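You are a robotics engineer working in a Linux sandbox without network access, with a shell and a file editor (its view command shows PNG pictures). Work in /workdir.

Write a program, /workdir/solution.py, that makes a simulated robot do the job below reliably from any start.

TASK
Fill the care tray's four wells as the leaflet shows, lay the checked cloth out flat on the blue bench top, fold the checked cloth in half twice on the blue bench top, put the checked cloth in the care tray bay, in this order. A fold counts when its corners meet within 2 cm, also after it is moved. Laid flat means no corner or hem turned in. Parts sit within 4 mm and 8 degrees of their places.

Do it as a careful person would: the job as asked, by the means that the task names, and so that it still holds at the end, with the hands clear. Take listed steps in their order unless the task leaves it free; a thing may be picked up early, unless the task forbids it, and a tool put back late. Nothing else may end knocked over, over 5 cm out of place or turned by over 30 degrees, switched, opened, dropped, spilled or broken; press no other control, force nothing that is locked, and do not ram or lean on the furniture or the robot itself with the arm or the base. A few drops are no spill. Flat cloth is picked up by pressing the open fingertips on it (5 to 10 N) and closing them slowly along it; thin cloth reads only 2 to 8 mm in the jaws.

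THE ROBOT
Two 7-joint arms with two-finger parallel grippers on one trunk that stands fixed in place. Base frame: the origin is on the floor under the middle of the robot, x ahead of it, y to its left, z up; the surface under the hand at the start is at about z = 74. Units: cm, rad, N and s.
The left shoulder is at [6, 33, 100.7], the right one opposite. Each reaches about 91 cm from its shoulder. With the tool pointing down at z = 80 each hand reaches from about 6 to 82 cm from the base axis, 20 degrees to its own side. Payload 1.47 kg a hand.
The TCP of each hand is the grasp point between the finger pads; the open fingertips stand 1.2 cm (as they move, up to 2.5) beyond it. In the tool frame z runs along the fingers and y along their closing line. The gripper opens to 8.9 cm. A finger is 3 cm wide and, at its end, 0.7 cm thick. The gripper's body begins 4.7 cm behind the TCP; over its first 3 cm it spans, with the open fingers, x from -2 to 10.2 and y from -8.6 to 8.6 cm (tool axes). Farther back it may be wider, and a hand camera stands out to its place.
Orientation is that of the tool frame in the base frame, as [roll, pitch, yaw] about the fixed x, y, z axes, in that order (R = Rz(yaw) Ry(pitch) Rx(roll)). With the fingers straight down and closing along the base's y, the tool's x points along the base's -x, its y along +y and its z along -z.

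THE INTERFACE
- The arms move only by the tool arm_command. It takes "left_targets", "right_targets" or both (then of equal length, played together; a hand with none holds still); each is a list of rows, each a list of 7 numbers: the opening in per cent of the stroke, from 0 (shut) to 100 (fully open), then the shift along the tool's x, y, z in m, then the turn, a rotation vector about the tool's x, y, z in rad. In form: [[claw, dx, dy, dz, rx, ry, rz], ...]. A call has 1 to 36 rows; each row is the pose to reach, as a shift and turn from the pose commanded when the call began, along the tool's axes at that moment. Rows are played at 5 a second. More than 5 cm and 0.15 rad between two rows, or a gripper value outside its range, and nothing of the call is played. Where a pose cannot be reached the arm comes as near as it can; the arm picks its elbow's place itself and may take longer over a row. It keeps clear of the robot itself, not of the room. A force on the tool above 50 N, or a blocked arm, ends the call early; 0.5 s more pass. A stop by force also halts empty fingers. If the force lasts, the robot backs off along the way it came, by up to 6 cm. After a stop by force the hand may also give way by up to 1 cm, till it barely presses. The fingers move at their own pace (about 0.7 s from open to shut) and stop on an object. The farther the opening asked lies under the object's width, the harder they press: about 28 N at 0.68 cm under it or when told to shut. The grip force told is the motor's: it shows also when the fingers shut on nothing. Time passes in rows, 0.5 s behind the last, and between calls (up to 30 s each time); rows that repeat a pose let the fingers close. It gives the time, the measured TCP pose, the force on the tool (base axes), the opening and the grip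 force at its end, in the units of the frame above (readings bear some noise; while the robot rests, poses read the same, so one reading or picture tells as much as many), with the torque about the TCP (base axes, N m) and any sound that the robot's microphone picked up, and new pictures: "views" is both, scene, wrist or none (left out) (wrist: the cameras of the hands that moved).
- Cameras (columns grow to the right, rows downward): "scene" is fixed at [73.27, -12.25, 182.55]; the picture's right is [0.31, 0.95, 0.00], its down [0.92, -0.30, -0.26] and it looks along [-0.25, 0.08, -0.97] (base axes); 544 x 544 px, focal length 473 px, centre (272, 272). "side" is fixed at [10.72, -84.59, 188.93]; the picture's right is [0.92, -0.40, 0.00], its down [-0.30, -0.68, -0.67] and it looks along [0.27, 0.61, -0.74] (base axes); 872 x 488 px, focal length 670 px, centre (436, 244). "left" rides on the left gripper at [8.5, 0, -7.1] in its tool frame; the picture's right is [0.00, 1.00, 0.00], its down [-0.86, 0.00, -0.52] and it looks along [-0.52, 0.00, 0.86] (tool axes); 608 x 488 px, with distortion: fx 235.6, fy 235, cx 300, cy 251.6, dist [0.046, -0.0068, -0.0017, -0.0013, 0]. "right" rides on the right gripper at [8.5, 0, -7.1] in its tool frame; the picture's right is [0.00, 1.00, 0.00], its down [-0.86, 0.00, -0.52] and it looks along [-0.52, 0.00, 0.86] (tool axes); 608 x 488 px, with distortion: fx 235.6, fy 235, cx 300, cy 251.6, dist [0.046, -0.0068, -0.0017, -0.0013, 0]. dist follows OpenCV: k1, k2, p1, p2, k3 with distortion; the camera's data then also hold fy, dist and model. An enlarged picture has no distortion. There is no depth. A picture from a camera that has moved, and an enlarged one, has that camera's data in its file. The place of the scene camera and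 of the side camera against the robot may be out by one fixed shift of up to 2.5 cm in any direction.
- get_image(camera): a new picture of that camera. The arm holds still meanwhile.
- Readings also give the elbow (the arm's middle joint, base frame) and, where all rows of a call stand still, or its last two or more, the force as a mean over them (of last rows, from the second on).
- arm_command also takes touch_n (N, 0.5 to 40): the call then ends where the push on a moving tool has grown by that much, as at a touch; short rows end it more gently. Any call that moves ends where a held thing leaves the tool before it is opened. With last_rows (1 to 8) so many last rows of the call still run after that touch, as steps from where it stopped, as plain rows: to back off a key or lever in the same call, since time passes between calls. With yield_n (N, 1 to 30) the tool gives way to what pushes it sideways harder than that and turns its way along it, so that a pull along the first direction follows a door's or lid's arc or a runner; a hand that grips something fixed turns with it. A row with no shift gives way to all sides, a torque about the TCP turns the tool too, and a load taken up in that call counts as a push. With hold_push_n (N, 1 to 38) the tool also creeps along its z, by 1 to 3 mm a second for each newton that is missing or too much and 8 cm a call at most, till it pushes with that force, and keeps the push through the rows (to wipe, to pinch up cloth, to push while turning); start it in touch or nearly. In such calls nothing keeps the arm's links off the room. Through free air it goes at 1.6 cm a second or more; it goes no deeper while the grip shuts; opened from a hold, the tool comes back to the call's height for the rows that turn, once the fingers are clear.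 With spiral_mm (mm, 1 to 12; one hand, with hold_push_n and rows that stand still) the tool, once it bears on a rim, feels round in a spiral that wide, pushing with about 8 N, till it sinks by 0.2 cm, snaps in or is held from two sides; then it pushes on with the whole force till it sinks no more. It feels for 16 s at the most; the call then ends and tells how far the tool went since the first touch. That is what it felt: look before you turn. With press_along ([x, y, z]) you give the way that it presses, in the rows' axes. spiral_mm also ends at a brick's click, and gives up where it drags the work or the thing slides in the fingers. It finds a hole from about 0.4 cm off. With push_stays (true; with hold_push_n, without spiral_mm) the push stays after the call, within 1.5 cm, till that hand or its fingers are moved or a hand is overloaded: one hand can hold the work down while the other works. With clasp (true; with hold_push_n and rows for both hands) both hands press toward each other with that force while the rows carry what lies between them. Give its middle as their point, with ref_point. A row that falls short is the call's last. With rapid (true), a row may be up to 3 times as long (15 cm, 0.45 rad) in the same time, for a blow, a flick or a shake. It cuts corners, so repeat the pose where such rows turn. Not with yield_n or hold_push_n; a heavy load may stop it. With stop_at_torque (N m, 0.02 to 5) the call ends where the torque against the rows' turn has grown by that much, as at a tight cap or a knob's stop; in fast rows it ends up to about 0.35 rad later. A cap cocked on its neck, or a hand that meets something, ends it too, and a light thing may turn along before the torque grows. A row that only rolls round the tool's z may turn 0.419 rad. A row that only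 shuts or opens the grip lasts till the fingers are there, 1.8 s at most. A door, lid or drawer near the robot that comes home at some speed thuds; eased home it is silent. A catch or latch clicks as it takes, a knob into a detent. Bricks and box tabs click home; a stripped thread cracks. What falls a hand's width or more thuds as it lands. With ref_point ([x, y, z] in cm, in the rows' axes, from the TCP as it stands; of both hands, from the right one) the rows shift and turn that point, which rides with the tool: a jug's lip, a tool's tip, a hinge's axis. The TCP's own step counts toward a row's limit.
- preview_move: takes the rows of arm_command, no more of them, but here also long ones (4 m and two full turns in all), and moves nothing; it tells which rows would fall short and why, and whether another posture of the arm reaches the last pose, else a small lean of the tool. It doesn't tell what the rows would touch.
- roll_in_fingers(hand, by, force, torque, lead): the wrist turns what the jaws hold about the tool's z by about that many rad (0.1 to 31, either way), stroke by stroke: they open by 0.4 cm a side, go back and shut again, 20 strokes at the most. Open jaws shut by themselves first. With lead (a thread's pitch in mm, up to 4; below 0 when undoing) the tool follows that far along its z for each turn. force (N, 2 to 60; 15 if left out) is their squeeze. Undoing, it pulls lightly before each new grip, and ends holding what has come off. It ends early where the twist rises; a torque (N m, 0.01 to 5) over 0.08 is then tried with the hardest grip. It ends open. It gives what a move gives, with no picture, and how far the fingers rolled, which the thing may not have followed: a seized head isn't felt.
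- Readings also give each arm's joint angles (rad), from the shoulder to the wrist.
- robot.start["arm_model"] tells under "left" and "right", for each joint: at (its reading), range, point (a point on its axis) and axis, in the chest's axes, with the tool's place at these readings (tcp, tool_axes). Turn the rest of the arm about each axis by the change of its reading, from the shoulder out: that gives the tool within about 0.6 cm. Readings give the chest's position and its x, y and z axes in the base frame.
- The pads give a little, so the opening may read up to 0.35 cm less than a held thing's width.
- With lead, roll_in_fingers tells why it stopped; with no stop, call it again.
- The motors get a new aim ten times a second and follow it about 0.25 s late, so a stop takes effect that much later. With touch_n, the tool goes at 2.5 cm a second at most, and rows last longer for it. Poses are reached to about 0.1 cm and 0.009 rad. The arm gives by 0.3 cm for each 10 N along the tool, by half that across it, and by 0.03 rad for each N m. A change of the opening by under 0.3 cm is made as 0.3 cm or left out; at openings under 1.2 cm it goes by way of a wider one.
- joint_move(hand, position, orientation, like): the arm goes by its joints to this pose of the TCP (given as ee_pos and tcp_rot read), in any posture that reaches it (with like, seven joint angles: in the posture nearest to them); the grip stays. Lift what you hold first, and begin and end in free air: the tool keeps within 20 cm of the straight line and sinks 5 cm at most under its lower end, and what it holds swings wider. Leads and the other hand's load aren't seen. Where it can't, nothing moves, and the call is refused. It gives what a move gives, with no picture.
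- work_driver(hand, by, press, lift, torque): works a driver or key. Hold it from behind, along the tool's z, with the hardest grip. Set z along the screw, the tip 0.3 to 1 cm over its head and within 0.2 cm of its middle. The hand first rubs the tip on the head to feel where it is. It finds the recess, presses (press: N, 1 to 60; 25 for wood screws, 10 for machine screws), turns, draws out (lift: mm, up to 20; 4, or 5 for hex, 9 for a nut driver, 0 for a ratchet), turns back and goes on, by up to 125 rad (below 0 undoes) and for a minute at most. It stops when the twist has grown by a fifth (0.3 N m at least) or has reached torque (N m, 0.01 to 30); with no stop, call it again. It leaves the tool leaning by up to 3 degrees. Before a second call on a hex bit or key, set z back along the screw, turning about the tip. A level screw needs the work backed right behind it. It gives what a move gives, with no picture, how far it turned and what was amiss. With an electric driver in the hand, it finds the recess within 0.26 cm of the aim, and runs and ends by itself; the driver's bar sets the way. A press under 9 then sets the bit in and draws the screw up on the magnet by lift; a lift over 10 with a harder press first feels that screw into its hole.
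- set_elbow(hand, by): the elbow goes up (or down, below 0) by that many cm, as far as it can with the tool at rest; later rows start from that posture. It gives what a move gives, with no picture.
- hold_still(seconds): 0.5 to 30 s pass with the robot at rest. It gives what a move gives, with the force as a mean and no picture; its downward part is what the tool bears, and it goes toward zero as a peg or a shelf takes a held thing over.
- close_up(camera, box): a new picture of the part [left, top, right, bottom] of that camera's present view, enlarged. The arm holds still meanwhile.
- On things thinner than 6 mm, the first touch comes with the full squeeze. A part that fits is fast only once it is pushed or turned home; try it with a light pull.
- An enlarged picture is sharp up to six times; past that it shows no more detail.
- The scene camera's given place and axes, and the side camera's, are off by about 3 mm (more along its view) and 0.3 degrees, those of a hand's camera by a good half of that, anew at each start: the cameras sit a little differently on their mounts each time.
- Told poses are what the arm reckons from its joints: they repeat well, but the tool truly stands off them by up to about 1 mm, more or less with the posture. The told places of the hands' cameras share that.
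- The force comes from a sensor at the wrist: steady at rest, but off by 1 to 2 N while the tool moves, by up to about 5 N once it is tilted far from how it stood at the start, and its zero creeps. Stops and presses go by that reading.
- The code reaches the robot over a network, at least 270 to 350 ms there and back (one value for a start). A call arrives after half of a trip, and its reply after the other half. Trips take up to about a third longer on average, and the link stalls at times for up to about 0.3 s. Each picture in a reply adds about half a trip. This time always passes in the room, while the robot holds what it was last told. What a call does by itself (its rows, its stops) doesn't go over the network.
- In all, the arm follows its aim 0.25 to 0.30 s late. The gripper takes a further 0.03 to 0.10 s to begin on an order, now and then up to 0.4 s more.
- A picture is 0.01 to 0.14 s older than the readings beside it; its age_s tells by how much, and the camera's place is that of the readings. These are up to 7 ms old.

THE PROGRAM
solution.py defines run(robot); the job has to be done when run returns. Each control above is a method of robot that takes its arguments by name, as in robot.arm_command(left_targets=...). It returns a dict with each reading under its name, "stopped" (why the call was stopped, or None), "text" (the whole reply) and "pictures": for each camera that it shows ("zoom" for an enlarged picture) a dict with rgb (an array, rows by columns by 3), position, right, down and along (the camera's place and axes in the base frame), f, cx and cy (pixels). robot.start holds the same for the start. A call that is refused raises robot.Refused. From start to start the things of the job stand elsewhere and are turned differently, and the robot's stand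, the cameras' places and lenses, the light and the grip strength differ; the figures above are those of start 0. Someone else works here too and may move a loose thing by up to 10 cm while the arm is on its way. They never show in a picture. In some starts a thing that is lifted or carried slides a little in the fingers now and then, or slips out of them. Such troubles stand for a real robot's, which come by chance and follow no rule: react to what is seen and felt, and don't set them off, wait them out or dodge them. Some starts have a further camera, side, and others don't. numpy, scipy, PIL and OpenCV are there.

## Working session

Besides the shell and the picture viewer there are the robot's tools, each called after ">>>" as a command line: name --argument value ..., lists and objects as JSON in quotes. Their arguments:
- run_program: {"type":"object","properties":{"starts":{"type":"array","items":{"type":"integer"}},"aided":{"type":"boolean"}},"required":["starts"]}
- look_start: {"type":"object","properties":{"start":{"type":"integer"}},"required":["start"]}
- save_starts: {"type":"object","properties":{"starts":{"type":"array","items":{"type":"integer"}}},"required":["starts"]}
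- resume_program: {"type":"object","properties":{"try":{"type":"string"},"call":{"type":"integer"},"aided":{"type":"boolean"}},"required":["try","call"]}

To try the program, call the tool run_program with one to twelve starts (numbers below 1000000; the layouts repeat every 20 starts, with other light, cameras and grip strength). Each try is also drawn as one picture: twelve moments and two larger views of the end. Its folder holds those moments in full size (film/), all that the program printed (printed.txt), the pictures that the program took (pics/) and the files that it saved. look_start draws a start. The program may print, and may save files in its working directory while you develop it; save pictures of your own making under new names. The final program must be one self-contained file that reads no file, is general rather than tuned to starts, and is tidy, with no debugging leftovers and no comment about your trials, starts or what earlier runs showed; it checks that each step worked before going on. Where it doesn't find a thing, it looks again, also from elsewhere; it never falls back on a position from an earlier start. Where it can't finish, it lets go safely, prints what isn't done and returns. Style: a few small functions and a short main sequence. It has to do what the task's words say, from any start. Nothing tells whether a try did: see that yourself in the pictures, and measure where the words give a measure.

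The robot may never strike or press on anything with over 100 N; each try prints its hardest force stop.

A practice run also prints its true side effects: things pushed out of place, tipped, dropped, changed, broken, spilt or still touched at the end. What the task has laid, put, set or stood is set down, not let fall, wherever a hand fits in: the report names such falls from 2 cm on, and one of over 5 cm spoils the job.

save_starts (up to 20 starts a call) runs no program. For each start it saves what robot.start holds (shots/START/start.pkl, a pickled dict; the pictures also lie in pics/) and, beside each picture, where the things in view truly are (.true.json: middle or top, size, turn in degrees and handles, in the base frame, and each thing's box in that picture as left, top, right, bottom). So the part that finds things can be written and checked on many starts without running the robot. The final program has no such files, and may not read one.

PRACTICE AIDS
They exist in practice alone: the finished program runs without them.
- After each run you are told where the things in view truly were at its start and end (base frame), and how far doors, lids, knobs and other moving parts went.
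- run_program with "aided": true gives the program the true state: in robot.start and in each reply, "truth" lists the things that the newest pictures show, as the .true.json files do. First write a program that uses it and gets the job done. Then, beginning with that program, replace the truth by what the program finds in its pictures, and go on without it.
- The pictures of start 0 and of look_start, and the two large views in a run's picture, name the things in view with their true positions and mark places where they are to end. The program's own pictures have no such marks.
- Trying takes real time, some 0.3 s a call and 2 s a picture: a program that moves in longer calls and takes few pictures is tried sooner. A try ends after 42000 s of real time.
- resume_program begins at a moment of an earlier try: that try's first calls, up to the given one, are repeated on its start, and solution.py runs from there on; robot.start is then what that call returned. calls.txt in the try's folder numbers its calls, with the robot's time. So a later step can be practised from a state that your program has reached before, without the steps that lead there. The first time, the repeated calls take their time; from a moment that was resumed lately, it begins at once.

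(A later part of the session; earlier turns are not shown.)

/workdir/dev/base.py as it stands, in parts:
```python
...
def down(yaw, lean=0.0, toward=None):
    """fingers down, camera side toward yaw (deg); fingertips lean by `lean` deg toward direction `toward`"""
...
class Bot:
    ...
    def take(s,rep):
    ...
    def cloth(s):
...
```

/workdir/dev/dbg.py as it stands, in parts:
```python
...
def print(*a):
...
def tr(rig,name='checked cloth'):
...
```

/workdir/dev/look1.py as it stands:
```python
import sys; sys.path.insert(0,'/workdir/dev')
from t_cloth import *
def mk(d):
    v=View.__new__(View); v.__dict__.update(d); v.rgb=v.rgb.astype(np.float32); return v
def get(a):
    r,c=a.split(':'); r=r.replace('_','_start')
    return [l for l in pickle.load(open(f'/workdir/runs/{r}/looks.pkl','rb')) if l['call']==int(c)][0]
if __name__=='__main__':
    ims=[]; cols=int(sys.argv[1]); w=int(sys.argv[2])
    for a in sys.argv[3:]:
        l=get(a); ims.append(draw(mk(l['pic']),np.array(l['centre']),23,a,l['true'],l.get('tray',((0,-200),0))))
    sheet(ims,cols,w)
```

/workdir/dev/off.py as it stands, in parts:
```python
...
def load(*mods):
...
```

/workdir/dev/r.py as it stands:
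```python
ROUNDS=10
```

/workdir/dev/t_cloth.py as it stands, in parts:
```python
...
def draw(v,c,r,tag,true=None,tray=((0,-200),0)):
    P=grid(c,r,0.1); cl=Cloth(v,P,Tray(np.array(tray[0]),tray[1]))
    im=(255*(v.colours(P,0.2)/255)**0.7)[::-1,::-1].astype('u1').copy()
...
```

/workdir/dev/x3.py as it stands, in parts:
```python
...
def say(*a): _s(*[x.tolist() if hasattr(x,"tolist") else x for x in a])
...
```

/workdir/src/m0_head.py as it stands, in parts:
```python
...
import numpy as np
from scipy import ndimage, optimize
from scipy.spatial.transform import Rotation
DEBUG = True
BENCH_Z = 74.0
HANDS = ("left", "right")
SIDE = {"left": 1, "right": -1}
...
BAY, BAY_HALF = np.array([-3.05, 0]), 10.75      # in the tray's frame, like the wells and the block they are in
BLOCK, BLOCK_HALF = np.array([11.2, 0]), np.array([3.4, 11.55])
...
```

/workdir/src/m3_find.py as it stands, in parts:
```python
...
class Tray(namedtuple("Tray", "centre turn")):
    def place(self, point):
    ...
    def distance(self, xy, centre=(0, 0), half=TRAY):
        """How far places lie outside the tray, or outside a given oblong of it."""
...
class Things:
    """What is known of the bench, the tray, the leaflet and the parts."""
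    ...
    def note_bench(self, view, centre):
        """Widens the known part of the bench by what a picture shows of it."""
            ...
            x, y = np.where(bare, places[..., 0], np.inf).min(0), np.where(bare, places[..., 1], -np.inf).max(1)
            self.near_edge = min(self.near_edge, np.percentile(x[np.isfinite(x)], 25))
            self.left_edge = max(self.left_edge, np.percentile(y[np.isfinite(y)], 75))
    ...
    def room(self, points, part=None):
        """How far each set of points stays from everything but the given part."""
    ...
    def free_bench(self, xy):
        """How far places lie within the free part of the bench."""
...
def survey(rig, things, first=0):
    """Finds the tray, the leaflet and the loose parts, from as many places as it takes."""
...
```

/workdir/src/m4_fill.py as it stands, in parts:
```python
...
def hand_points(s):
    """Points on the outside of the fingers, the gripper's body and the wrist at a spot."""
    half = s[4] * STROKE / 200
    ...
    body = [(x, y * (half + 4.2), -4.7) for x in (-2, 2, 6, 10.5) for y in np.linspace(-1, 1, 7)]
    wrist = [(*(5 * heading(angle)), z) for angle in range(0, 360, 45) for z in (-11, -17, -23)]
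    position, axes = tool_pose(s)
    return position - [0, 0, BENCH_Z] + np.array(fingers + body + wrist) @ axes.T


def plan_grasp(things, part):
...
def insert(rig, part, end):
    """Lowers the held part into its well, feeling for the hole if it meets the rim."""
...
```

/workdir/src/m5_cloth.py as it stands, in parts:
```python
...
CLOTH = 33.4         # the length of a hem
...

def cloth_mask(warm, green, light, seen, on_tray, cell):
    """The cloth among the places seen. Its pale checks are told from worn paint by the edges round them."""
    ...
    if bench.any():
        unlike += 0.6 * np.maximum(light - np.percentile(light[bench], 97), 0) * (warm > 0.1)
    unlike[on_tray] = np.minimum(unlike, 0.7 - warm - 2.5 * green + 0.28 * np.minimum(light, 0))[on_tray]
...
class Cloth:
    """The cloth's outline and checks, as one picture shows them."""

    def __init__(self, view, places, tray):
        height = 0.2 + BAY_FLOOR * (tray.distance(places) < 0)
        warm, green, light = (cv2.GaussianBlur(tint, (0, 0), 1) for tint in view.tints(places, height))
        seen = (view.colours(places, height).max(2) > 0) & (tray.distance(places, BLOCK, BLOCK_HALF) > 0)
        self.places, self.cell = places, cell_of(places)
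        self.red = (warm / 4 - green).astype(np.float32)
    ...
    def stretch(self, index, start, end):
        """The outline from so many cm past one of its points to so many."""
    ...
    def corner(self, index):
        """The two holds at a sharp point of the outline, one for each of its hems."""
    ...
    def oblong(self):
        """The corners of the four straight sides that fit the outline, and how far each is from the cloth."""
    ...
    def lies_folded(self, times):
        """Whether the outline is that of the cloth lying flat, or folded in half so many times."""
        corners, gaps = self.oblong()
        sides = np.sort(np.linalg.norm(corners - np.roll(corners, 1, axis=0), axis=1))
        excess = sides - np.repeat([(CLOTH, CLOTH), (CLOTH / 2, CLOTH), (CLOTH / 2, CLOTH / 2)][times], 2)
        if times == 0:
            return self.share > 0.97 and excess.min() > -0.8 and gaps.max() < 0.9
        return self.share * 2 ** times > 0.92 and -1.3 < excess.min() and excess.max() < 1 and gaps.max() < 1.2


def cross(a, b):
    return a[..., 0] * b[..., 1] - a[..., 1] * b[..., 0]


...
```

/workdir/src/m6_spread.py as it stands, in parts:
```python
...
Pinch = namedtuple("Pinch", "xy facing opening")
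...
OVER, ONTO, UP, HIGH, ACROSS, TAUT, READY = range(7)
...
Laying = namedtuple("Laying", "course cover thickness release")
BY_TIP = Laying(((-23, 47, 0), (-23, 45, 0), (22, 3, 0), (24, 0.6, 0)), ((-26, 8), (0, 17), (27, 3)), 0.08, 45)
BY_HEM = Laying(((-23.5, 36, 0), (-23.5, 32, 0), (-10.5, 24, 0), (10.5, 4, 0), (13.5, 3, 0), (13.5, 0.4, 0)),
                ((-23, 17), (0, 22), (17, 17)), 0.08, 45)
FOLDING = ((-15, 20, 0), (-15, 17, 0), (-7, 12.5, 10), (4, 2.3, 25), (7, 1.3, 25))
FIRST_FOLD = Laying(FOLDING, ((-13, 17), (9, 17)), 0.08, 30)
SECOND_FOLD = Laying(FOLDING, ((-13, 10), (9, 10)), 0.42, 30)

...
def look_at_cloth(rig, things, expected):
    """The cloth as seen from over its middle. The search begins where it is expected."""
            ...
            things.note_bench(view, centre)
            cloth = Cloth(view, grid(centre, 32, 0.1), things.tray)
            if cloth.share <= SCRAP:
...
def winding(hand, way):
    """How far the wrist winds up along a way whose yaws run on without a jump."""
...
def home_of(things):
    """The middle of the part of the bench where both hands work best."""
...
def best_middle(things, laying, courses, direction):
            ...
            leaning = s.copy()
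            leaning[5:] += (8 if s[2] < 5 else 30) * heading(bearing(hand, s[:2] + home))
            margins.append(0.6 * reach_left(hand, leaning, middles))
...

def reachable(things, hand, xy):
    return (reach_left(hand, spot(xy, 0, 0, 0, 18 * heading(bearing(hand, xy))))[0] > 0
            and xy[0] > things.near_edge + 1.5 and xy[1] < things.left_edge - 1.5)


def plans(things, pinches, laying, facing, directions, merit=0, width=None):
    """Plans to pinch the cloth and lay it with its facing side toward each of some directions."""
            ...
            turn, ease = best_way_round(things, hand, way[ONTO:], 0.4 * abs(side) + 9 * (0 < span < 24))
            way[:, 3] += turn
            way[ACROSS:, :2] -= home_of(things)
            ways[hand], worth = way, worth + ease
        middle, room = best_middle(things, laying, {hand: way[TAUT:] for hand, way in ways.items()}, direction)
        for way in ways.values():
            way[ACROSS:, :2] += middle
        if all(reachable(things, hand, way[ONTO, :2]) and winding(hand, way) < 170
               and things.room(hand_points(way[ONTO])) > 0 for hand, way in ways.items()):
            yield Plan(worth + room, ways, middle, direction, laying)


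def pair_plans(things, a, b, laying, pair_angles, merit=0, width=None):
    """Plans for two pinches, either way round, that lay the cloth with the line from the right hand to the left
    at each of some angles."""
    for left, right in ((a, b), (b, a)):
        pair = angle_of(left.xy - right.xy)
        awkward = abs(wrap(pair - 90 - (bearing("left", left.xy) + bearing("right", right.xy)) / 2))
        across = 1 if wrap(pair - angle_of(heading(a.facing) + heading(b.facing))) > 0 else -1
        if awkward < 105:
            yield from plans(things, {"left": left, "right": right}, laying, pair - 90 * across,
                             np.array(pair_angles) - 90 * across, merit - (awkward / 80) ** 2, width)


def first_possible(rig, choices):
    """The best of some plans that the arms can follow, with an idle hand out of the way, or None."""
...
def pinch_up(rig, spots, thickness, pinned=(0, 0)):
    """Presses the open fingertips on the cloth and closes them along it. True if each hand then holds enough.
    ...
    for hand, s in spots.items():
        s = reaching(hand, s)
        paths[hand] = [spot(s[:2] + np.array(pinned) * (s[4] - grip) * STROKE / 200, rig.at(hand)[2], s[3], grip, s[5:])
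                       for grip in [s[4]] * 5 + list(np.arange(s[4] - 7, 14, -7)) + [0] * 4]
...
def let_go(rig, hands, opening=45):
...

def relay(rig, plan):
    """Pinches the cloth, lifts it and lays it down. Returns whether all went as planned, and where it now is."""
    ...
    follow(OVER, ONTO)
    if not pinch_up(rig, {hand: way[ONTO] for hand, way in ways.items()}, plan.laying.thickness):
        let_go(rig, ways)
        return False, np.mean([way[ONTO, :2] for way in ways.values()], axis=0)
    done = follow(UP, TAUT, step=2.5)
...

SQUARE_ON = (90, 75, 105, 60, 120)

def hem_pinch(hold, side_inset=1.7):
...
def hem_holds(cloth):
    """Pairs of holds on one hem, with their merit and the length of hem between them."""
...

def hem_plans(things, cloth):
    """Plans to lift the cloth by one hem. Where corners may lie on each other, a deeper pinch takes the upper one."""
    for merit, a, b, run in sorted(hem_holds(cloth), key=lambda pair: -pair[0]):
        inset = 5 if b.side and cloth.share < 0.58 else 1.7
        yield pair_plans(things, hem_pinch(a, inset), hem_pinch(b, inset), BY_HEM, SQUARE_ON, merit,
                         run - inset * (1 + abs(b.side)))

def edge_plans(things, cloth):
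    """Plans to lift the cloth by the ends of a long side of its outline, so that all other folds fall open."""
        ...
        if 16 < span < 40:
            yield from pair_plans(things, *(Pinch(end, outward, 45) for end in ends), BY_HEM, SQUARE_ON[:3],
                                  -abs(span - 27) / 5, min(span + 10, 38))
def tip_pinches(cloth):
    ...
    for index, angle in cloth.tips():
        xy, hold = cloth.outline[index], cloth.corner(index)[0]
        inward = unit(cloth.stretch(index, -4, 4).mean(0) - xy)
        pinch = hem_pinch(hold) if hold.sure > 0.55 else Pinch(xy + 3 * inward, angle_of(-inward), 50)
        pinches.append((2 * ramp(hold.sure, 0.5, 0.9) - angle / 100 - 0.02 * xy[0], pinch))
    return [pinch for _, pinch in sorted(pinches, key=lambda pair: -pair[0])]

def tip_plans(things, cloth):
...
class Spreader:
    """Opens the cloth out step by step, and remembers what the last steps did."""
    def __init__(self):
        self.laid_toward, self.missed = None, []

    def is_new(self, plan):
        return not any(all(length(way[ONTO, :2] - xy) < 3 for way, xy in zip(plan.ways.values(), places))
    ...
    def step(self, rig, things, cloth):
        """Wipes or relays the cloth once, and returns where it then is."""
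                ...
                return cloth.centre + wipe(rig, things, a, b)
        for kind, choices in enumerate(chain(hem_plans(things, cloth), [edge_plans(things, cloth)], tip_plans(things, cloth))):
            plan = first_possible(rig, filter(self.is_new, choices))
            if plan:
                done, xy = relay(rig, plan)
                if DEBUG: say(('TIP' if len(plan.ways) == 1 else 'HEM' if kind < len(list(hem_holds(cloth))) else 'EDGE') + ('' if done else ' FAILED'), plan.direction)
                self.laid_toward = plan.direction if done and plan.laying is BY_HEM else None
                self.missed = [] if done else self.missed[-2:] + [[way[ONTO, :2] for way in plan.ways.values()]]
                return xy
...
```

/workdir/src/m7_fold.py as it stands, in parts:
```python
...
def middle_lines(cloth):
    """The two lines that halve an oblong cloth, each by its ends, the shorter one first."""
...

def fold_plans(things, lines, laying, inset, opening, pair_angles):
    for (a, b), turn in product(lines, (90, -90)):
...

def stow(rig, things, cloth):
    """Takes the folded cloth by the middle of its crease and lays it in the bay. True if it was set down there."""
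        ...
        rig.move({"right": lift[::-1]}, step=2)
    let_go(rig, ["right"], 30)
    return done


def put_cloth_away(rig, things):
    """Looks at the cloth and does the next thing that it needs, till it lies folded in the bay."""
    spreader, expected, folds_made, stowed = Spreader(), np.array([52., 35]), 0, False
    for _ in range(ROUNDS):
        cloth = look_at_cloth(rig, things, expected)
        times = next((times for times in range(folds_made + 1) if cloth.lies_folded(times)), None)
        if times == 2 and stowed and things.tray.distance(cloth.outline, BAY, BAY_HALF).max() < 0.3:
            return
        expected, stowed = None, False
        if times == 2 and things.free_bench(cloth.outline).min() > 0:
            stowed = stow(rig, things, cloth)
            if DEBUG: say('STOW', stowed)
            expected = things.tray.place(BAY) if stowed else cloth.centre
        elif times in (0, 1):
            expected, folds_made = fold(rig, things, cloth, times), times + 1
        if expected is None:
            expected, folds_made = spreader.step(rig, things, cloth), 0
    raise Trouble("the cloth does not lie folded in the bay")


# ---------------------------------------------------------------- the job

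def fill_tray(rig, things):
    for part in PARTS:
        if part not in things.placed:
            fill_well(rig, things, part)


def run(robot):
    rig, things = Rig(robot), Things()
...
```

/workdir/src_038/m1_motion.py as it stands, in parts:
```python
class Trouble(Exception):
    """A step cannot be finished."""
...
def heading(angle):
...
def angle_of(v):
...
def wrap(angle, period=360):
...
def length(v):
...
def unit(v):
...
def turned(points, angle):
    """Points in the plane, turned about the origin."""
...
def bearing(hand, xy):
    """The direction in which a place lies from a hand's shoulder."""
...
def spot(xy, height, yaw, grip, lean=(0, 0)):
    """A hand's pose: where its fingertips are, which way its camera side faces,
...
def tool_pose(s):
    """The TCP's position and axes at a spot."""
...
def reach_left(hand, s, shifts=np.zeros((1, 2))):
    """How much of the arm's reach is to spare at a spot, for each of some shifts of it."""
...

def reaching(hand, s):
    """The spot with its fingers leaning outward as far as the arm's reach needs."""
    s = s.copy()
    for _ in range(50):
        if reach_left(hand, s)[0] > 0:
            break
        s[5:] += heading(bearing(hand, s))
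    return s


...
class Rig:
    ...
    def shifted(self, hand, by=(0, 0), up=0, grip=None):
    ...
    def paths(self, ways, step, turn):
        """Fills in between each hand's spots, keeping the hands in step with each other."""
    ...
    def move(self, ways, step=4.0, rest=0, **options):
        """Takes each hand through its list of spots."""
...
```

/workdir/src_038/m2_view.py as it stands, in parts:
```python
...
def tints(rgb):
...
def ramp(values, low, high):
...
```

View /workdir/view/a.png

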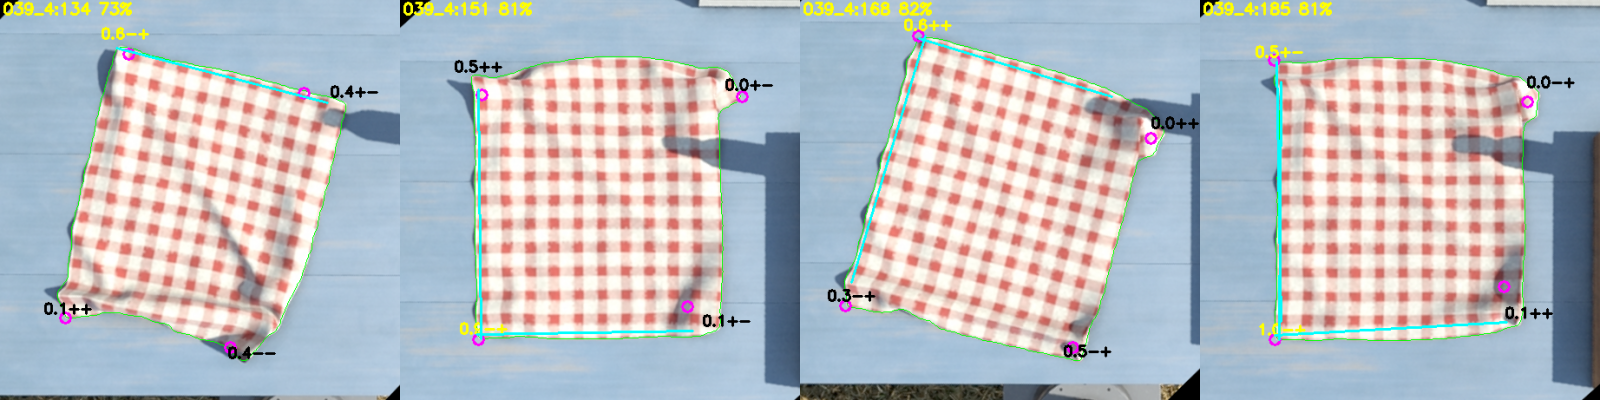

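```bash
cd /workdir; cp -r src src_044; python3 - <<'E'
import re
def sub(f,a,b,n=1):
    s=open(f).read(); assert s.count(a)>=1,(f,a); open(f,'w').write(s.replace(a,b) if n==0 else s.replace(a,b,n))
sub('src/m1_motion.py','''def reaching(hand, s):
    """The spot with its fingers leaning outward as far as the arm's reach needs."""
    s = s.copy()
    for _ in range(50):
        if reach_left(hand, s)[0] > 0:
            break
        s[5:] += heading(bearing(hand, s))
    return s
''','''def reaching(hand, s, level=False):
    """The spot with its fingers leaning outward as far as the arm's reach needs; if level, both tips stay at one height."""
    s, outward = s.copy(), heading(bearing(hand, s))
    if level:
        outward = heading(s[3]) * np.sign(heading(s[3]) @ outward)
    for _ in range(20 if level else 50):
        if reach_left(hand, s)[0] > 0:
            break
        s[5:] += outward
    return s
''')
sub('src/m4_fill.py','''    wrist = [(*(5 * heading(angle)), z) for angle in range(0, 360, 45) for z in (-11, -17, -23)]
    position, axes = tool_pose(s)
    return position - [0, 0, BENCH_Z] + np.array(fingers + body + wrist) @ axes.T
''','''    wrist = [(*(5 * heading(angle)), z) for angle in range(0, 360, 45) for z in (-11, -17, -23)]
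    camera = [(x, y, -11) for x in (8.5, 12) for y in (-2, 2)]
    position, axes = tool_pose(s)
    return position - [0, 0, BENCH_Z] + np.array(fingers + body + wrist + camera) @ axes.T
''')
sub('src/m4_fill.py',"the gripper's body and the wrist at a spot","the gripper's body, the wrist and the camera at a spot")
f='src/m6_spread.py'
sub(f,'''BY_HEM = Laying(((-23.5, 36, 0), (-23.5, 32, 0), (-10.5, 24, 0), (10.5, 4, 0), (13.5, 3, 0), (13.5, 0.4, 0)),
                ((-23, 17), (0, 22), (17, 17)), 0.08, 45)
''','''SPREADING = ((-23.5, 36, 0), (-23.5, 32, 0), (-10.5, 24, 0), (10.5, 4, 0), (13.5, 3, 0), (13.5, 0.4, 0))
BY_EDGE = Laying(SPREADING, ((-17, 15), (0, 22), (17, 17)), 0.08, 45)
BY_HEM = Laying(SPREADING, ((-22, 17), (0, 20), (17, 17)), 0.08, 45)
''')
sub(f,"SECOND_FOLD = Laying(FOLDING, ((-13, 10), (9, 10)), 0.42, 30)","SECOND_FOLD = Laying(FOLDING, ((-13, 10), (9, 10)), 0.36, 30)")
sub(f,"FIRST_FOLD = Laying(FOLDING, ((-13, 17), (9, 17)), 0.08, 30)","FIRST_FOLD = Laying(FOLDING, ((-11, 17), (9, 17)), 0.08, 30)")
sub(f,"(8 if s[2] < 5 else 30)","(3 if s[2] < 5 else 30)")
sub(f,'''def reachable(things, hand, xy):
    return (reach_left(hand, spot(xy, 0, 0, 0, 18 * heading(bearing(hand, xy))))[0] > 0
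            and xy[0] > things.near_edge + 1.5 and xy[1] < things.left_edge - 1.5)
''','''def can_pinch(things, hand, s):
    return (reach_left(hand, s)[0] > 0 and things.room(hand_points(s)) > 0
            and s[0] > things.near_edge + 1.5 and s[1] < things.left_edge - 1.5)


def hands_clear(ways):
    """Whether two hands keep clear of each other at each spot of their ways."""
    return len(ways) == 1 or all(spatial.distance.cdist(hand_points(a), hand_points(b)).min() > 1.2
                                 for a, b in zip(*ways.values()))
''')
sub(f,'''            way[:, 3] += turn
            way[ACROSS:, :2] -= home_of(things)
            ways[hand], worth = way, worth + ease
''','''            way[:, 3] += turn
            way[ONTO] = reaching(hand, way[ONTO], level=True)
            way[ACROSS:, :2] -= home_of(things)
            ways[hand], worth = way, worth + ease - 0.1 * length(way[ONTO, 5:])
''')
sub(f,'''        if all(reachable(things, hand, way[ONTO, :2]) and winding(hand, way) < 170
               and things.room(hand_points(way[ONTO])) > 0 for hand, way in ways.items()):
''','''        if room > -3 and hands_clear(ways) and all(
                can_pinch(things, hand, way[ONTO]) and winding(hand, way) < 170 for hand, way in ways.items()):
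''')
sub(f,'''    """Plans for two pinches, either way round, that lay the cloth with the line from the right hand to the left
    at each of some angles."""
    for left, right in ((a, b), (b, a)):
        pair = angle_of(left.xy - right.xy)
        awkward = abs(wrap(pair - 90 - (bearing("left", left.xy) + bearing("right", right.xy)) / 2))
        across = 1 if wrap(pair - angle_of(heading(a.facing) + heading(b.facing))) > 0 else -1
        if awkward < 105:
            yield from plans(things, {"left": left, "right": right}, laying, pair - 90 * across,
                             np.array(pair_angles) - 90 * across, merit - (awkward / 80) ** 2, width)
''','''    """Plans for two pinches, with either hand at the first. They lay the cloth with the hands side by side,
    but for each of some slants that bring the first pinch nearer to the robot."""
    for hands in (HANDS, HANDS[::-1]):
        pinches = dict(zip(hands, (a, b)))
        pair = angle_of(pinches["left"].xy - pinches["right"].xy)
        awkward = abs(wrap(pair - 90 - np.mean([bearing(hand, pinch.xy) for hand, pinch in pinches.items()])))
        across = 1 if wrap(pair - angle_of(heading(a.facing) + heading(b.facing))) > 0 else -1
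        if awkward < 105:
            yield from plans(things, pinches, laying, pair - 90 * across,
                             90 - 90 * across + SIDE[hands[0]] * np.array(slants), merit - (awkward / 80) ** 2, width)
''')
sub(f,"def pair_plans(things, a, b, laying, pair_angles,","def pair_plans(things, a, b, laying, slants,")
sub(f,'''        s = reaching(hand, s)
        paths[hand] = [spot(s[:2] + np.array''','''        paths[hand] = [spot(s[:2] + np.array''')
sub(f,'''def relay(rig, plan):''','''def pinch_in_turn(rig, spots, thickness):
    """Pinches a doubled cloth at its crease and raises a ridge, on which the other hand gets both layers too."""
    rig.move({hand: [s + [0, 0, 4, 0, 0, 0, 0]] for hand, s in spots.items()})
    for hand, s in spots.items():
        if not (pinch_up(rig, {hand: s}, thickness) and rig.move({hand: [rig.shifted(hand, up=1.5)]}, rest=1)):
            return False
    return True


def relay(rig, plan):''')
sub(f,'''    if not pinch_up(rig, {hand: way[ONTO] for hand, way in ways.items()}, plan.laying.thickness):
        let_go(rig, ways)
''','''    take = pinch_in_turn if plan.laying is SECOND_FOLD else pinch_up
    if not take(rig, {hand: way[ONTO] for hand, way in ways.items()}, plan.laying.thickness):
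        let_go(rig, ways)
''')
sub(f,"SQUARE_ON = (90, 75, 105, 60, 120)","SQUARE_ON, ASLANT = (0, 15, -15, 30, -30), (55, 45, 35)")
sub(f,"def hem_plans(things, cloth):","def hem_plans(things, cloth, stuck):")
sub(f,'''    """Plans to lift the cloth by one hem. Where corners may lie on each other, a deeper pinch takes the upper one."""''',
'''    """Plans to lift the cloth by one hem. Where corners may lie on each other, a deeper pinch takes the upper one.

    If the cloth is stuck, one with a single clear corner is laid aslant, which brings that corner's other hem in reach."""''')
sub(f,'''BY_HEM, SQUARE_ON, merit,
                         run - inset * (1 + abs(b.side)))''','''BY_HEM,
                         ASLANT if stuck and not b.side else SQUARE_ON, merit, run - inset * (1 + abs(b.side)))''')
sub(f,"for end in ends), BY_HEM, SQUARE_ON[:3],","for end in ends), BY_EDGE, SQUARE_ON[:3],")
sub(f,'''        xy, hold = cloth.outline[index], cloth.corner(index)[0]
        inward = unit(cloth.stretch(index, -4, 4).mean(0) - xy)
        pinch = hem_pinch(hold) if hold.sure > 0.55 else Pinch(xy + 3 * inward, angle_of(-inward), 50)
        pinches.append((2 * ramp(hold.sure, 0.5, 0.9) - angle / 100 - 0.02 * xy[0], pinch))
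''','''        xy, sure = cloth.outline[index], cloth.corner(index)[0].sure
        inward = unit(cloth.stretch(index, -4, 4).mean(0) - xy)
        pinches.append((2 * ramp(sure, 0.5, 0.9) - angle / 100 - 0.02 * xy[0], Pinch(xy + 3.3 * inward, angle_of(-inward), 50)))
''')
sub(f,'''        self.laid_toward, self.missed = None, []
''','''        self.laid_toward, self.missed = None, []
        self.widest, self.stuck = 0, 0
''')
sub(f,'''        for kind, choices in enumerate(chain(hem_plans(things, cloth), [edge_plans(things, cloth)], tip_plans(things, cloth))):
            plan = first_possible(rig, filter(self.is_new, choices))
            if plan:
                done, xy = relay(rig, plan)
                if DEBUG: say(('TIP' if len(plan.ways) == 1 else 'HEM' if kind < len(list(hem_holds(cloth))) else 'EDGE') + ('' if done else ' FAILED'), plan.direction)
                self.laid_toward = plan.direction if done and plan.laying is BY_HEM else None
''','''        if not self.missed:
            self.stuck = 0 if cloth.share > self.widest + 0.04 else self.stuck + 1
            self.widest = max(self.widest, cloth.share)
        by_two = chain(hem_plans(things, cloth, self.stuck), [edge_plans(things, cloth)]) if self.stuck < 4 else ()
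        for choices in chain(by_two, tip_plans(things, cloth)):
            plan = first_possible(rig, filter(self.is_new, choices))
            if plan:
                done, xy = relay(rig, plan)
                if DEBUG: say(('TIP' if len(plan.ways) == 1 else 'HEM' if plan.laying is BY_HEM else 'EDGE') + ('' if done else ' FAILED'), plan.direction)
                self.widest *= plan.laying is not BY_TIP
                self.laid_toward = plan.direction if done and plan.laying is not BY_TIP else None
''')
sub('src/m0_head.py','from scipy import ndimage, optimize','from scipy import ndimage, optimize, spatial')
sub('src/m5_cloth.py','''            return self.share > 0.97 and excess.min() > -0.8 and gaps.max() < 0.9
        return self.share * 2 ** times > 0.92 and -1.3 < excess.min() and excess.max() < 1 and gaps.max() < 1.2''',
'''            return self.share > 0.97 and excess.min() > -1.1 and excess.reshape(2, 2).mean(1).min() > -0.75 and gaps.max() < 0.9
        return self.share * 2 ** times > 0.92 and -1.3 < excess.min() and excess.max() < 1.2 and gaps.max() < 1.8''')
E
python3 - <<'E'
import pickle,glob,numpy as np,sys
sys.path.insert(0,'/workdir/dev')
from look1 import *
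for r in sorted(glob.glob('/workdir/runs/039*/looks.pkl')):
    for l in pickle.load(open(r,'rb')):
        c=Cloth(mk(l['pic']),grid(np.array(l['centre']),27,0.1),Tray(np.array(l['tray'][0]),l['tray'][1]))
        k=l['true']; d=lambda i,j: length(k[i,:2]-k[j,:2]); m=min(max(d(0,1),d(2,3)),max(d(0,3),d(1,2)))
        if c.share>0.95 or m<3:
            cs,g=c.oblong(); print(r[14:25],l['call'],'%.1f'%(100*c.share),l['op'],np.linalg.norm(cs-np.roll(cs,1,0),axis=1).round(1),g.round(1),[round(d(i,(i+1)%4),1) for i in range(4)],round(d(0,2),1),round(d(1,3),1),[c.lies_folded(t) for t in range(3)])
E
```

```text
039_start0/ 150 95.8 0.94 [32.9 32.1 33.6 31.9] [0.2 1.1 0.4 0.4] [31.9, 32.9, 32.2, 32.0] 45.4 45.9 [np.False_, np.False_, np.False_]
039_start0/ 159 99.9 0.99 [33.7 33.  33.  33.5] [0.2 0.6 0.1 0.5] [33.2, 33.5, 33.4, 32.4] 46.7 47.0 [np.True_, np.False_, np.False_]
039_start0/ 177 51.4 0.51 [34.4 16.7 33.6 16.9] [0.2 0.3 0.3 1.4] [0.1, 33.6, 0.7, 33.2] 33.6 33.3 [np.False_, np.True_, np.False_]
039_start0/ 194 97.5 0.95 [32.1 33.5 32.6 33.3] [0.4 0.5 0.9 0.1] [32.0, 33.4, 32.3, 32.2] 46.2 45.7 [np.False_, np.False_, np.False_]
039_start0/ 203 101.4 1.0 [33.5 33.9 33.4 33.3] [0.2 0.4 0.6 0.1] [33.4, 33.8, 33.5, 32.7] 47.4 46.9 [np.True_, np.False_, np.False_]
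039_start0/ 221 52.0 0.51 [33.9 17.2 34.1 16.8] [0.3 0.2 1.1 0.4] [0.2, 33.8, 0.6, 33.4] 33.9 33.2 [np.False_, np.True_, np.False_]
039_start0/ 239 26.3 0.26 [17.  17.3 17.2 16.9] [0.2 0.3 1.  0.2] [0.5, 1.4, 1.0, 0.7] 1.3 0.5 [np.False_, np.False_, np.True_]
039_start14 273 99.1 0.99 [33.6 33.8 32.8 32.5] [0.3 0.4 0.2 0.6] [33.2, 33.5, 33.7, 32.4] 47.0 47.0 [np.True_, np.False_, np.False_]
039_start14 290 97.1 0.95 [32.4 33.8 32.2 33. ] [0.7 0.3 0.3 0.5] [33.2, 32.1, 33.7, 32.0] 46.5 46.2 [np.False_, np.False_, np.False_]
039_start14 299 100.8 1.0 [33.4 33.5 33.4 33.5] [0.4 0.3 0.2 0.6] [33.8, 33.4, 33.6, 33.4] 47.6 47.3 [np.True_, np.False_, np.False_]
039_start14 317 51.1 0.52 [16.5 33.5 17.1 33.9] [1.4 0.2 0.4 0.5] [33.5, 0.3, 33.8, 0.2] 33.7 33.6 [np.False_, np.True_, np.False_]
039_start14 331 50.3 0.51 [16.4 32.6 17.1 34.1] [1.3 0.2 1.  0.6] [32.2, 0.9, 33.9, 1.1] 33.0 33.0 [np.False_, np.True_, np.False_]
039_start18 181 100.4 0.98 [33.1 32.3 34.4 34. ] [0.6 0.4 0.3 1.1] [33.0, 31.8, 30.4, 33.9] 44.9 46.3 [np.False_, np.False_, np.False_]
039_start18 216 98.8 0.97 [33.1 33.5 32.4 33.7] [0.4 0.7 0.9 0.5] [32.9, 31.3, 32.3, 33.2] 45.9 45.8 [np.False_, np.False_, np.False_]
039_start18 225 102.1 1.0 [33.6 33.7 33.6 33.9] [0.4 0.6 0.8 0.3] [33.1, 32.9, 32.8, 33.7] 47.0 46.7 [np.True_, np.False_, np.False_]
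039_start18 243 52.8 0.52 [17.2 34.2 17.2 33.9] [0.1 0.3 0.6 0.5] [33.6, 0.1, 33.1, 0.4] 33.4 33.2 [np.False_, np.True_, np.False_]
039_start8/ 195 98.8 0.96 [34.6 32.8 33.9 33.6] [1.6 3.6 0.5 0.3] [28.2, 31.3, 32.8, 33.2] 46.4 42.1 [np.False_, np.False_, np.False_]
039_start8/ 204 101.5 1.0 [33.4 33.4 34.  33.6] [1.7 0.4 0.3 0.2] [31.4, 31.3, 33.5, 33.7] 47.2 44.5 [np.False_, np.False_, np.False_]
039_start8/ 220 97.2 0.95 [32.3 33.6 31.9 33.8] [0.4 1.7 0.5 0.5] [29.5, 31.6, 32.1, 33.7] 46.3 43.4 [np.False_, np.False_, np.False_]
039_start8/ 238 98.8 0.96 [33.7 32.5 33.6 32.8] [1.6 0.4 0.4 0.5] [30.4, 31.9, 32.5, 33.5] 46.7 43.9 [np.False_, np.False_, np.False_]
039_start9/ 231 98.6 0.98 [32.6 32.7 33.9 33.2] [0.3 0.7 0.2 0.2] [32.6, 33.5, 33.2, 32.7] 46.8 46.4 [np.False_, np.False_, np.False_]
039_start9/ 247 96.2 0.96 [33.2 32.  33.6 32. ] [0.6 0.6 0.3 0.1] [31.9, 33.4, 32.0, 33.0] 46.3 45.9 [np.False_, np.False_, np.False_]
039_start9/ 266 97.8 0.97 [32.6 33.  33.4 32.9] [0.7 0.6 0.3 0. ] [33.1, 32.9, 33.1, 32.0] 46.6 46.1 [np.True_, np.False_, np.False_]
```

```bash
cd /workdir; python3 - <<'E'
def sub(f,a,b,n=1):
    s=open(f).read(); assert s.count(a)>=1,(f,a); open(f,'w').write(s.replace(a,b,n))
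f='src/m5_cloth.py'
s=open(f).read()
i=s.index('        sides = np.sort(np.linalg.norm(corners - np.roll'); j=s.index('\n\ndef cross(')
s=s[:i]+'''        opposite = np.linalg.norm(corners - np.roll(corners, 1, axis=0), axis=1).reshape(2, 2)
        excess = opposite[:, np.argsort(opposite.sum(0))] - CLOTH / np.array([(1, 1), (2, 1), (2, 2)][times])
        if times == 0:
            return self.share > 0.97 and excess.min() > -1.1 and excess.mean(0).min() > -0.6 and gaps.max() < 0.9
        return self.share * 2 ** times > 0.92 and -1.3 < excess.min() and excess.max() < 1.2 and gaps.max() < 1.8
'''+s[j:]
open(f,'w').write(s)
E
python3 dev/look1.py 4 400 039_8:94 039_8:116 039_8:130 039_8:195
```

```text
(no output)
```

View /workdir/view/a.png

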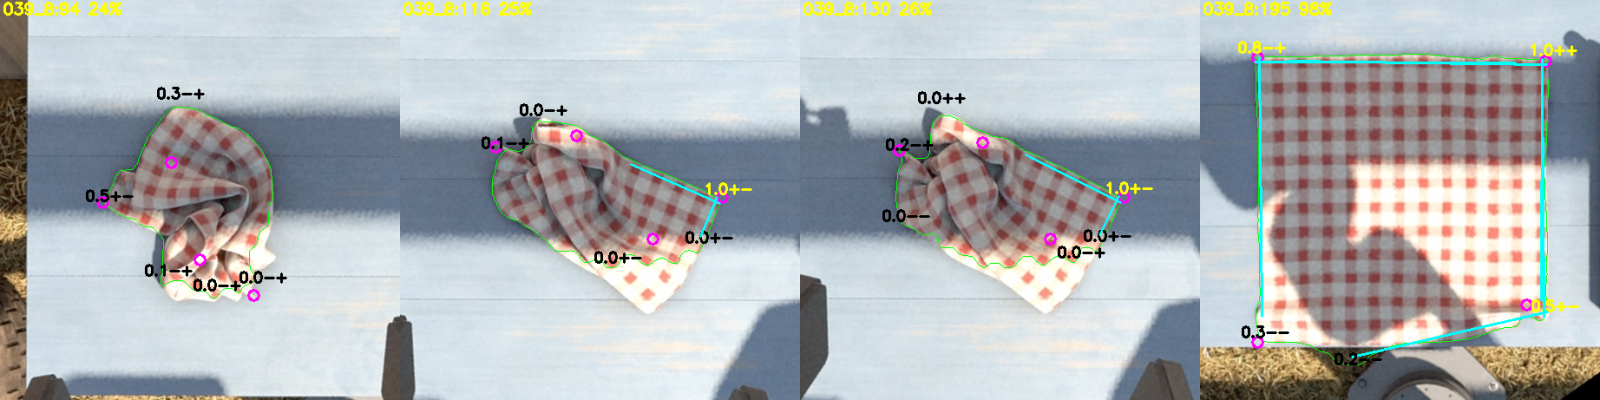

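```bash
cd /workdir; python3 - <<'E'
import sys
sys.path.insert(0,'/workdir/dev')
from look1 import *
l=get('039_8:116'); v=mk(l['pic']); c=np.array(l['centre']); P=grid(c,23,0.1)
col=v.colours(P,0.2)[::-1,::-1]; T=v.tints(P,0.2)[:,::-1,::-1]
s=460/400
print(v.bench)
for n,(x,y) in dict(red1=(648,293),red2=(662,277),white=(650,303),white2=(640,282),bench=(600,320),worn=(690,40),redsh=(660,212),whsh=(670,222)).items():
    i,j=int(y*s),int((x-400)*s); print(n,col[i-1:i+2,j-1:j+2].mean((0,1)).round(),T[:,i-1:i+2,j-1:j+2].mean((1,2)).round(2))
for r,bx in (('039_start8',73),('039_start4',68),('039_start9',68),('039_start0',53),('039_start14',58),('039_start18',53)):
    o=[]
    for l in pickle.load(open(f'/workdir/runs/{r}/looks.pkl','rb')):
        t=Things(); t.note_bench(mk(l['pic']),np.array(l['centre'])); o.append(round(float(t.near_edge-(bx-34.5)),1))
    print(r,o)
E
```

```text
[-0.13052177  0.01560783  5.359937  ]
red1 [250. 120.  99.] [ 1.02 -0.27 -0.35]
red2 [243. 130. 107.] [ 0.93 -0.23 -0.31]
white [255. 251. 233.] [0.22 0.01 0.17]
white2 [254. 254. 236.] [0.2  0.02 0.18]
bench [220. 225. 225.] [ 0.11 -0.    0.07]
worn [205. 222. 230.] [0.02 0.01 0.06]
redsh [122. 110. 110.] [ 0.24 -0.07 -0.58]
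whsh [121. 105. 105.] [ 0.27 -0.09 -0.61]
039_start8 [-0.2, -0.3, -0.4, -0.1, -0.4, -0.3, -0.4, -0.4, -0.3, -0.3]
039_start4 [-0.6, -0.3, -0.3, -0.3, -0.3, -0.4, -0.4, -0.6, -0.3, -0.4]
039_start9 [-0.9, -0.5, -0.4, -0.4, -0.7, -0.6, -0.5, -0.8, -0.6, -0.6]
039_start0 [-0.4, -0.7, -0.6, -0.7, -0.9, -0.4, -0.4, -0.9, -0.6, -0.6]
039_start14 [0.1, 0.1, -0.0, 0.1, -0.0, -0.2, 0.2, 0.3, 0.2, -0.1]
039_start18 [-0.4, -0.4, -0.6, -0.7, -0.6, 1.4, -0.4, -0.5, -0.4, -0.6]
```

```bash
cd /workdir; python3 - <<'E'
def sub(f,a,b,n=1):
    s=open(f).read(); assert s.count(a)>=1,(f,a); open(f,'w').write(s.replace(a,b,n))
f='src/m5_cloth.py'
sub(f,"def cloth_mask(warm, green, light, seen, on_tray, cell):","def cloth_mask(warm, green, light, glare, seen, on_tray, cell):")
sub(f,"unlike += 0.6 * np.maximum(","unlike += np.where(glare, 2, 0.6) * np.maximum(")
sub(f,'''    def __init__(self, view, places, tray):
''','''    def __init__(self, view, places, tray, near_edge):
''')
sub(f,'''        seen = (view.colours(places, height).max(2) > 0) & (tray.distance(places, BLOCK, BLOCK_HALF) > 0)
''','''        brightest = view.colours(places, height).max(2)
        seen = (brightest > 0) & (tray.distance(places, BLOCK, BLOCK_HALF) > 0) & (places[..., 0] > near_edge - 1.5)
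''')
sub(f,"cloth_mask(warm, green, light, seen,","cloth_mask(warm, green, light, brightest > 250, seen,")
sub('src/m6_spread.py',"Cloth(view, grid(centre, 32, 0.1), things.tray)","Cloth(view, grid(centre, 32, 0.1), things.tray, things.near_edge)")
sub('src/m3_find.py',"np.percentile(x[np.isfinite(x)], 25))","np.percentile(x[np.isfinite(x)], 25) + 1)")
sub('dev/t_cloth.py',"cl=Cloth(v,P,Tray(np.array(tray[0]),tray[1]))","cl=Cloth(v,P,Tray(np.array(tray[0]),tray[1]),tray[0][0]-17.7)")
f='src/m7_fold.py'
s=open(f).read()
i=s.index('def fold_plans'); j=s.index('def stow(')
s=s[:i]+'''def first_fold_plans(things, cloth):
    """The first fold is laid aslant, to leave both arms room at the short line of the second."""
    for (a, b), turn in product(middle_lines(cloth), (90, -90)):
        along = unit(b - a)
        pinches = (Pinch(xy, angle_of(along) + turn, 45) for xy in (a + 2 * along, b - 2 * along))
        yield from pair_plans(things, *pinches, FIRST_FOLD, (60, -60, 53, -53))


def second_fold_plans(things, cloth, crease_side):
    """The second fold is taken at the first one's crease first, and laid with its own crease toward the robot."""
    crease, hems = sorted(middle_lines(cloth)[0], key=lambda xy: -xy @ heading(crease_side))
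    along = unit(hems - crease)
    for facing in angle_of(along) + np.array([90, -90]):
        pinches = Pinch(crease + 1.8 * along, facing, 59), Pinch(hems - 1.9 * along, facing, 45)
        yield from (plan for plan in pair_plans(things, *pinches, SECOND_FOLD, SQUARE_ON[:3]) if heading(plan.direction)[0] < 0)


'''+s[j:]
i=s.index('def put_cloth_away'); j=s.index('\n\n# ---------------------------------------------------------------- the job')
s=s[:i]+'''def put_cloth_away(rig, things):
    """Looks at the cloth and does the next thing that it needs, till it lies folded in the bay.

    A fold is made by lifting the cloth by its middle line, so that its halves hang together, and laying it down."""
    spreader, expected, creases, stowed = Spreader(), np.array([52., 35]), [], False
    for _ in range(ROUNDS):
        cloth = look_at_cloth(rig, things, expected)
        times = next((times for times in range(len(creases) + 1) if cloth.lies_folded(times)), None)
        if times == 2 and stowed and things.tray.distance(cloth.outline, BAY, BAY_HALF).max() < 0.3:
            return
        stowed, plan = False, None
        if times == 0:
            plan = first_possible(rig, first_fold_plans(things, cloth))
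        elif times == 1:
            plan = first_possible(rig, second_fold_plans(things, cloth, creases[0]))
        if plan:
            done, expected = relay(rig, plan)
            creases = creases[:times] + [plan.direction] * done
            if DEBUG: say('FOLD%d' % (times + 1) + ('' if done else ' FAILED'), plan.direction); folded(rig, plan)
        elif times == 2 and things.free_bench(cloth.outline).min() > -1:
            stowed = stow(rig, things, cloth)
            if DEBUG: say('STOW', stowed)
            expected = things.tray.place(BAY) if stowed else cloth.centre
        else:
            if DEBUG and times is not None: say('NOFOLD', times)
            spreader = Spreader() if creases else spreader
            expected, creases = spreader.step(rig, things, cloth), []
    raise Trouble("the cloth does not lie folded in the bay")
'''+s[j:]
open(f,'w').write(s)
sub(f,'''    let_go(rig, ["right"], 30)
    return done
''','''    let_go(rig, ["right"], 30)
    survey(rig, things)
    return done
''')
open('dev/dbg.py','a').write('''
def folded(rig,plan):
    if 'truth' not in rig.robot.start: return
    k=np.array(tr(rig)['own_corners']); print('  FOLDED ahead/side/z',np.c_[turned(k[:,:2]-plan.middle,-plan.direction),k[:,2]-74].round(1).tolist())
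''')
open('dev/r.py','w').write('ROUNDS=18\n')
E
python3 dev/look1.py 4 400 039_8:94 039_8:116 039_8:130 039_8:195; cat > dev/t_all.py <<'E'
import sys,glob; sys.path.insert(0,'/workdir/dev')
from look1 import *
for r in sorted(sum((glob.glob(f'/workdir/runs/{a}*/looks.pkl') for a in sys.argv[1:]),[])):
    o=[]
    for l in pickle.load(open(r,'rb')):
        c=Cloth(mk(l['pic']),grid(np.array(l['centre']),27,0.1),Tray(np.array(l['tray'][0]),l['tray'][1]),l['tray'][0][0]-17.7)
        o.append('%.0f'%(100*(c.share-l['op'])))
    print(r[14:25],' '.join(o))
E
python3 dev/t_all.py 039
```

```text
039_start0/ 1 1 1 2 1 0 2 1 1 0
039_start14 1 -0 -1 -0 1 0 2 1 -1 -1
039_start18 1 1 2 4 3 2 4 2 2 1
039_start4/ 1 1 2 1 1 0 -0 0 1 1
039_start8/ 0 -5 -1 2 2 4 2 2 2 3
039_start9/ 1 2 1 1 1 3 2 1 0 1
```

View /workdir/view/a.png

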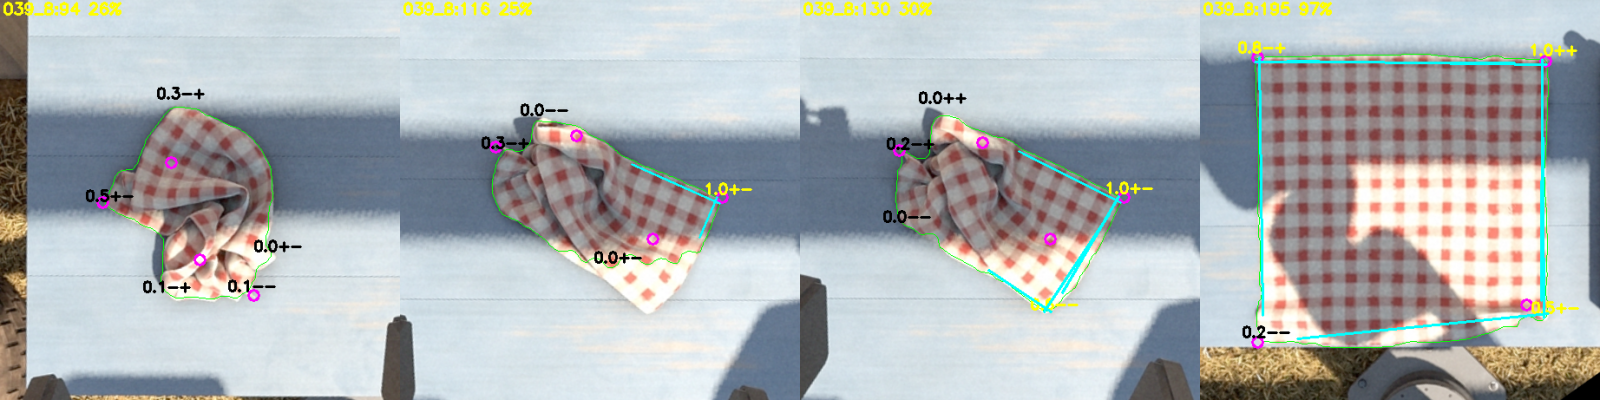

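```bash
cd /workdir; python3 - <<'E'
import sys
sys.path.insert(0,'/workdir/dev')
from look1 import *
l=get('039_8:116'); v=mk(l['pic']); c=np.array(l['centre']); P=grid(c,23,0.1)
warm,green,light=v.tints(P,0.2); u=warm-0.15*light-green; col=v.colours(P,0.2)
b=(u<0.08)&(col.max(2)>0)&(P[...,0]>39); print(np.percentile(light[b],[50,90,97,99]), np.percentile(col.max(2)[b],[50,90,97,99]))
g=col.max(2)>250; print(np.percentile(u[g],[5,25,50,75]),np.percentile(light[g],[5,25,50,75]))
u2=u+np.where(g,2,.6)*np.maximum(light-np.percentile(light[b],97),0)*(warm>0.1)
cv2.imwrite('view/a.png',np.hstack([np.clip(u2*500,0,255)[::-1,::-1],255*g[::-1,::-1]]).astype('u1'))
E
```

```text
[0.01088572 0.07413082 0.10459298 0.12217253] [220.81640625 232.9734375  239.0625     242.55035156]
[0.11544213 0.13089982 0.17673984 0.27761217] [-0.04233859  0.11834669  0.16677785  0.19274235]
```

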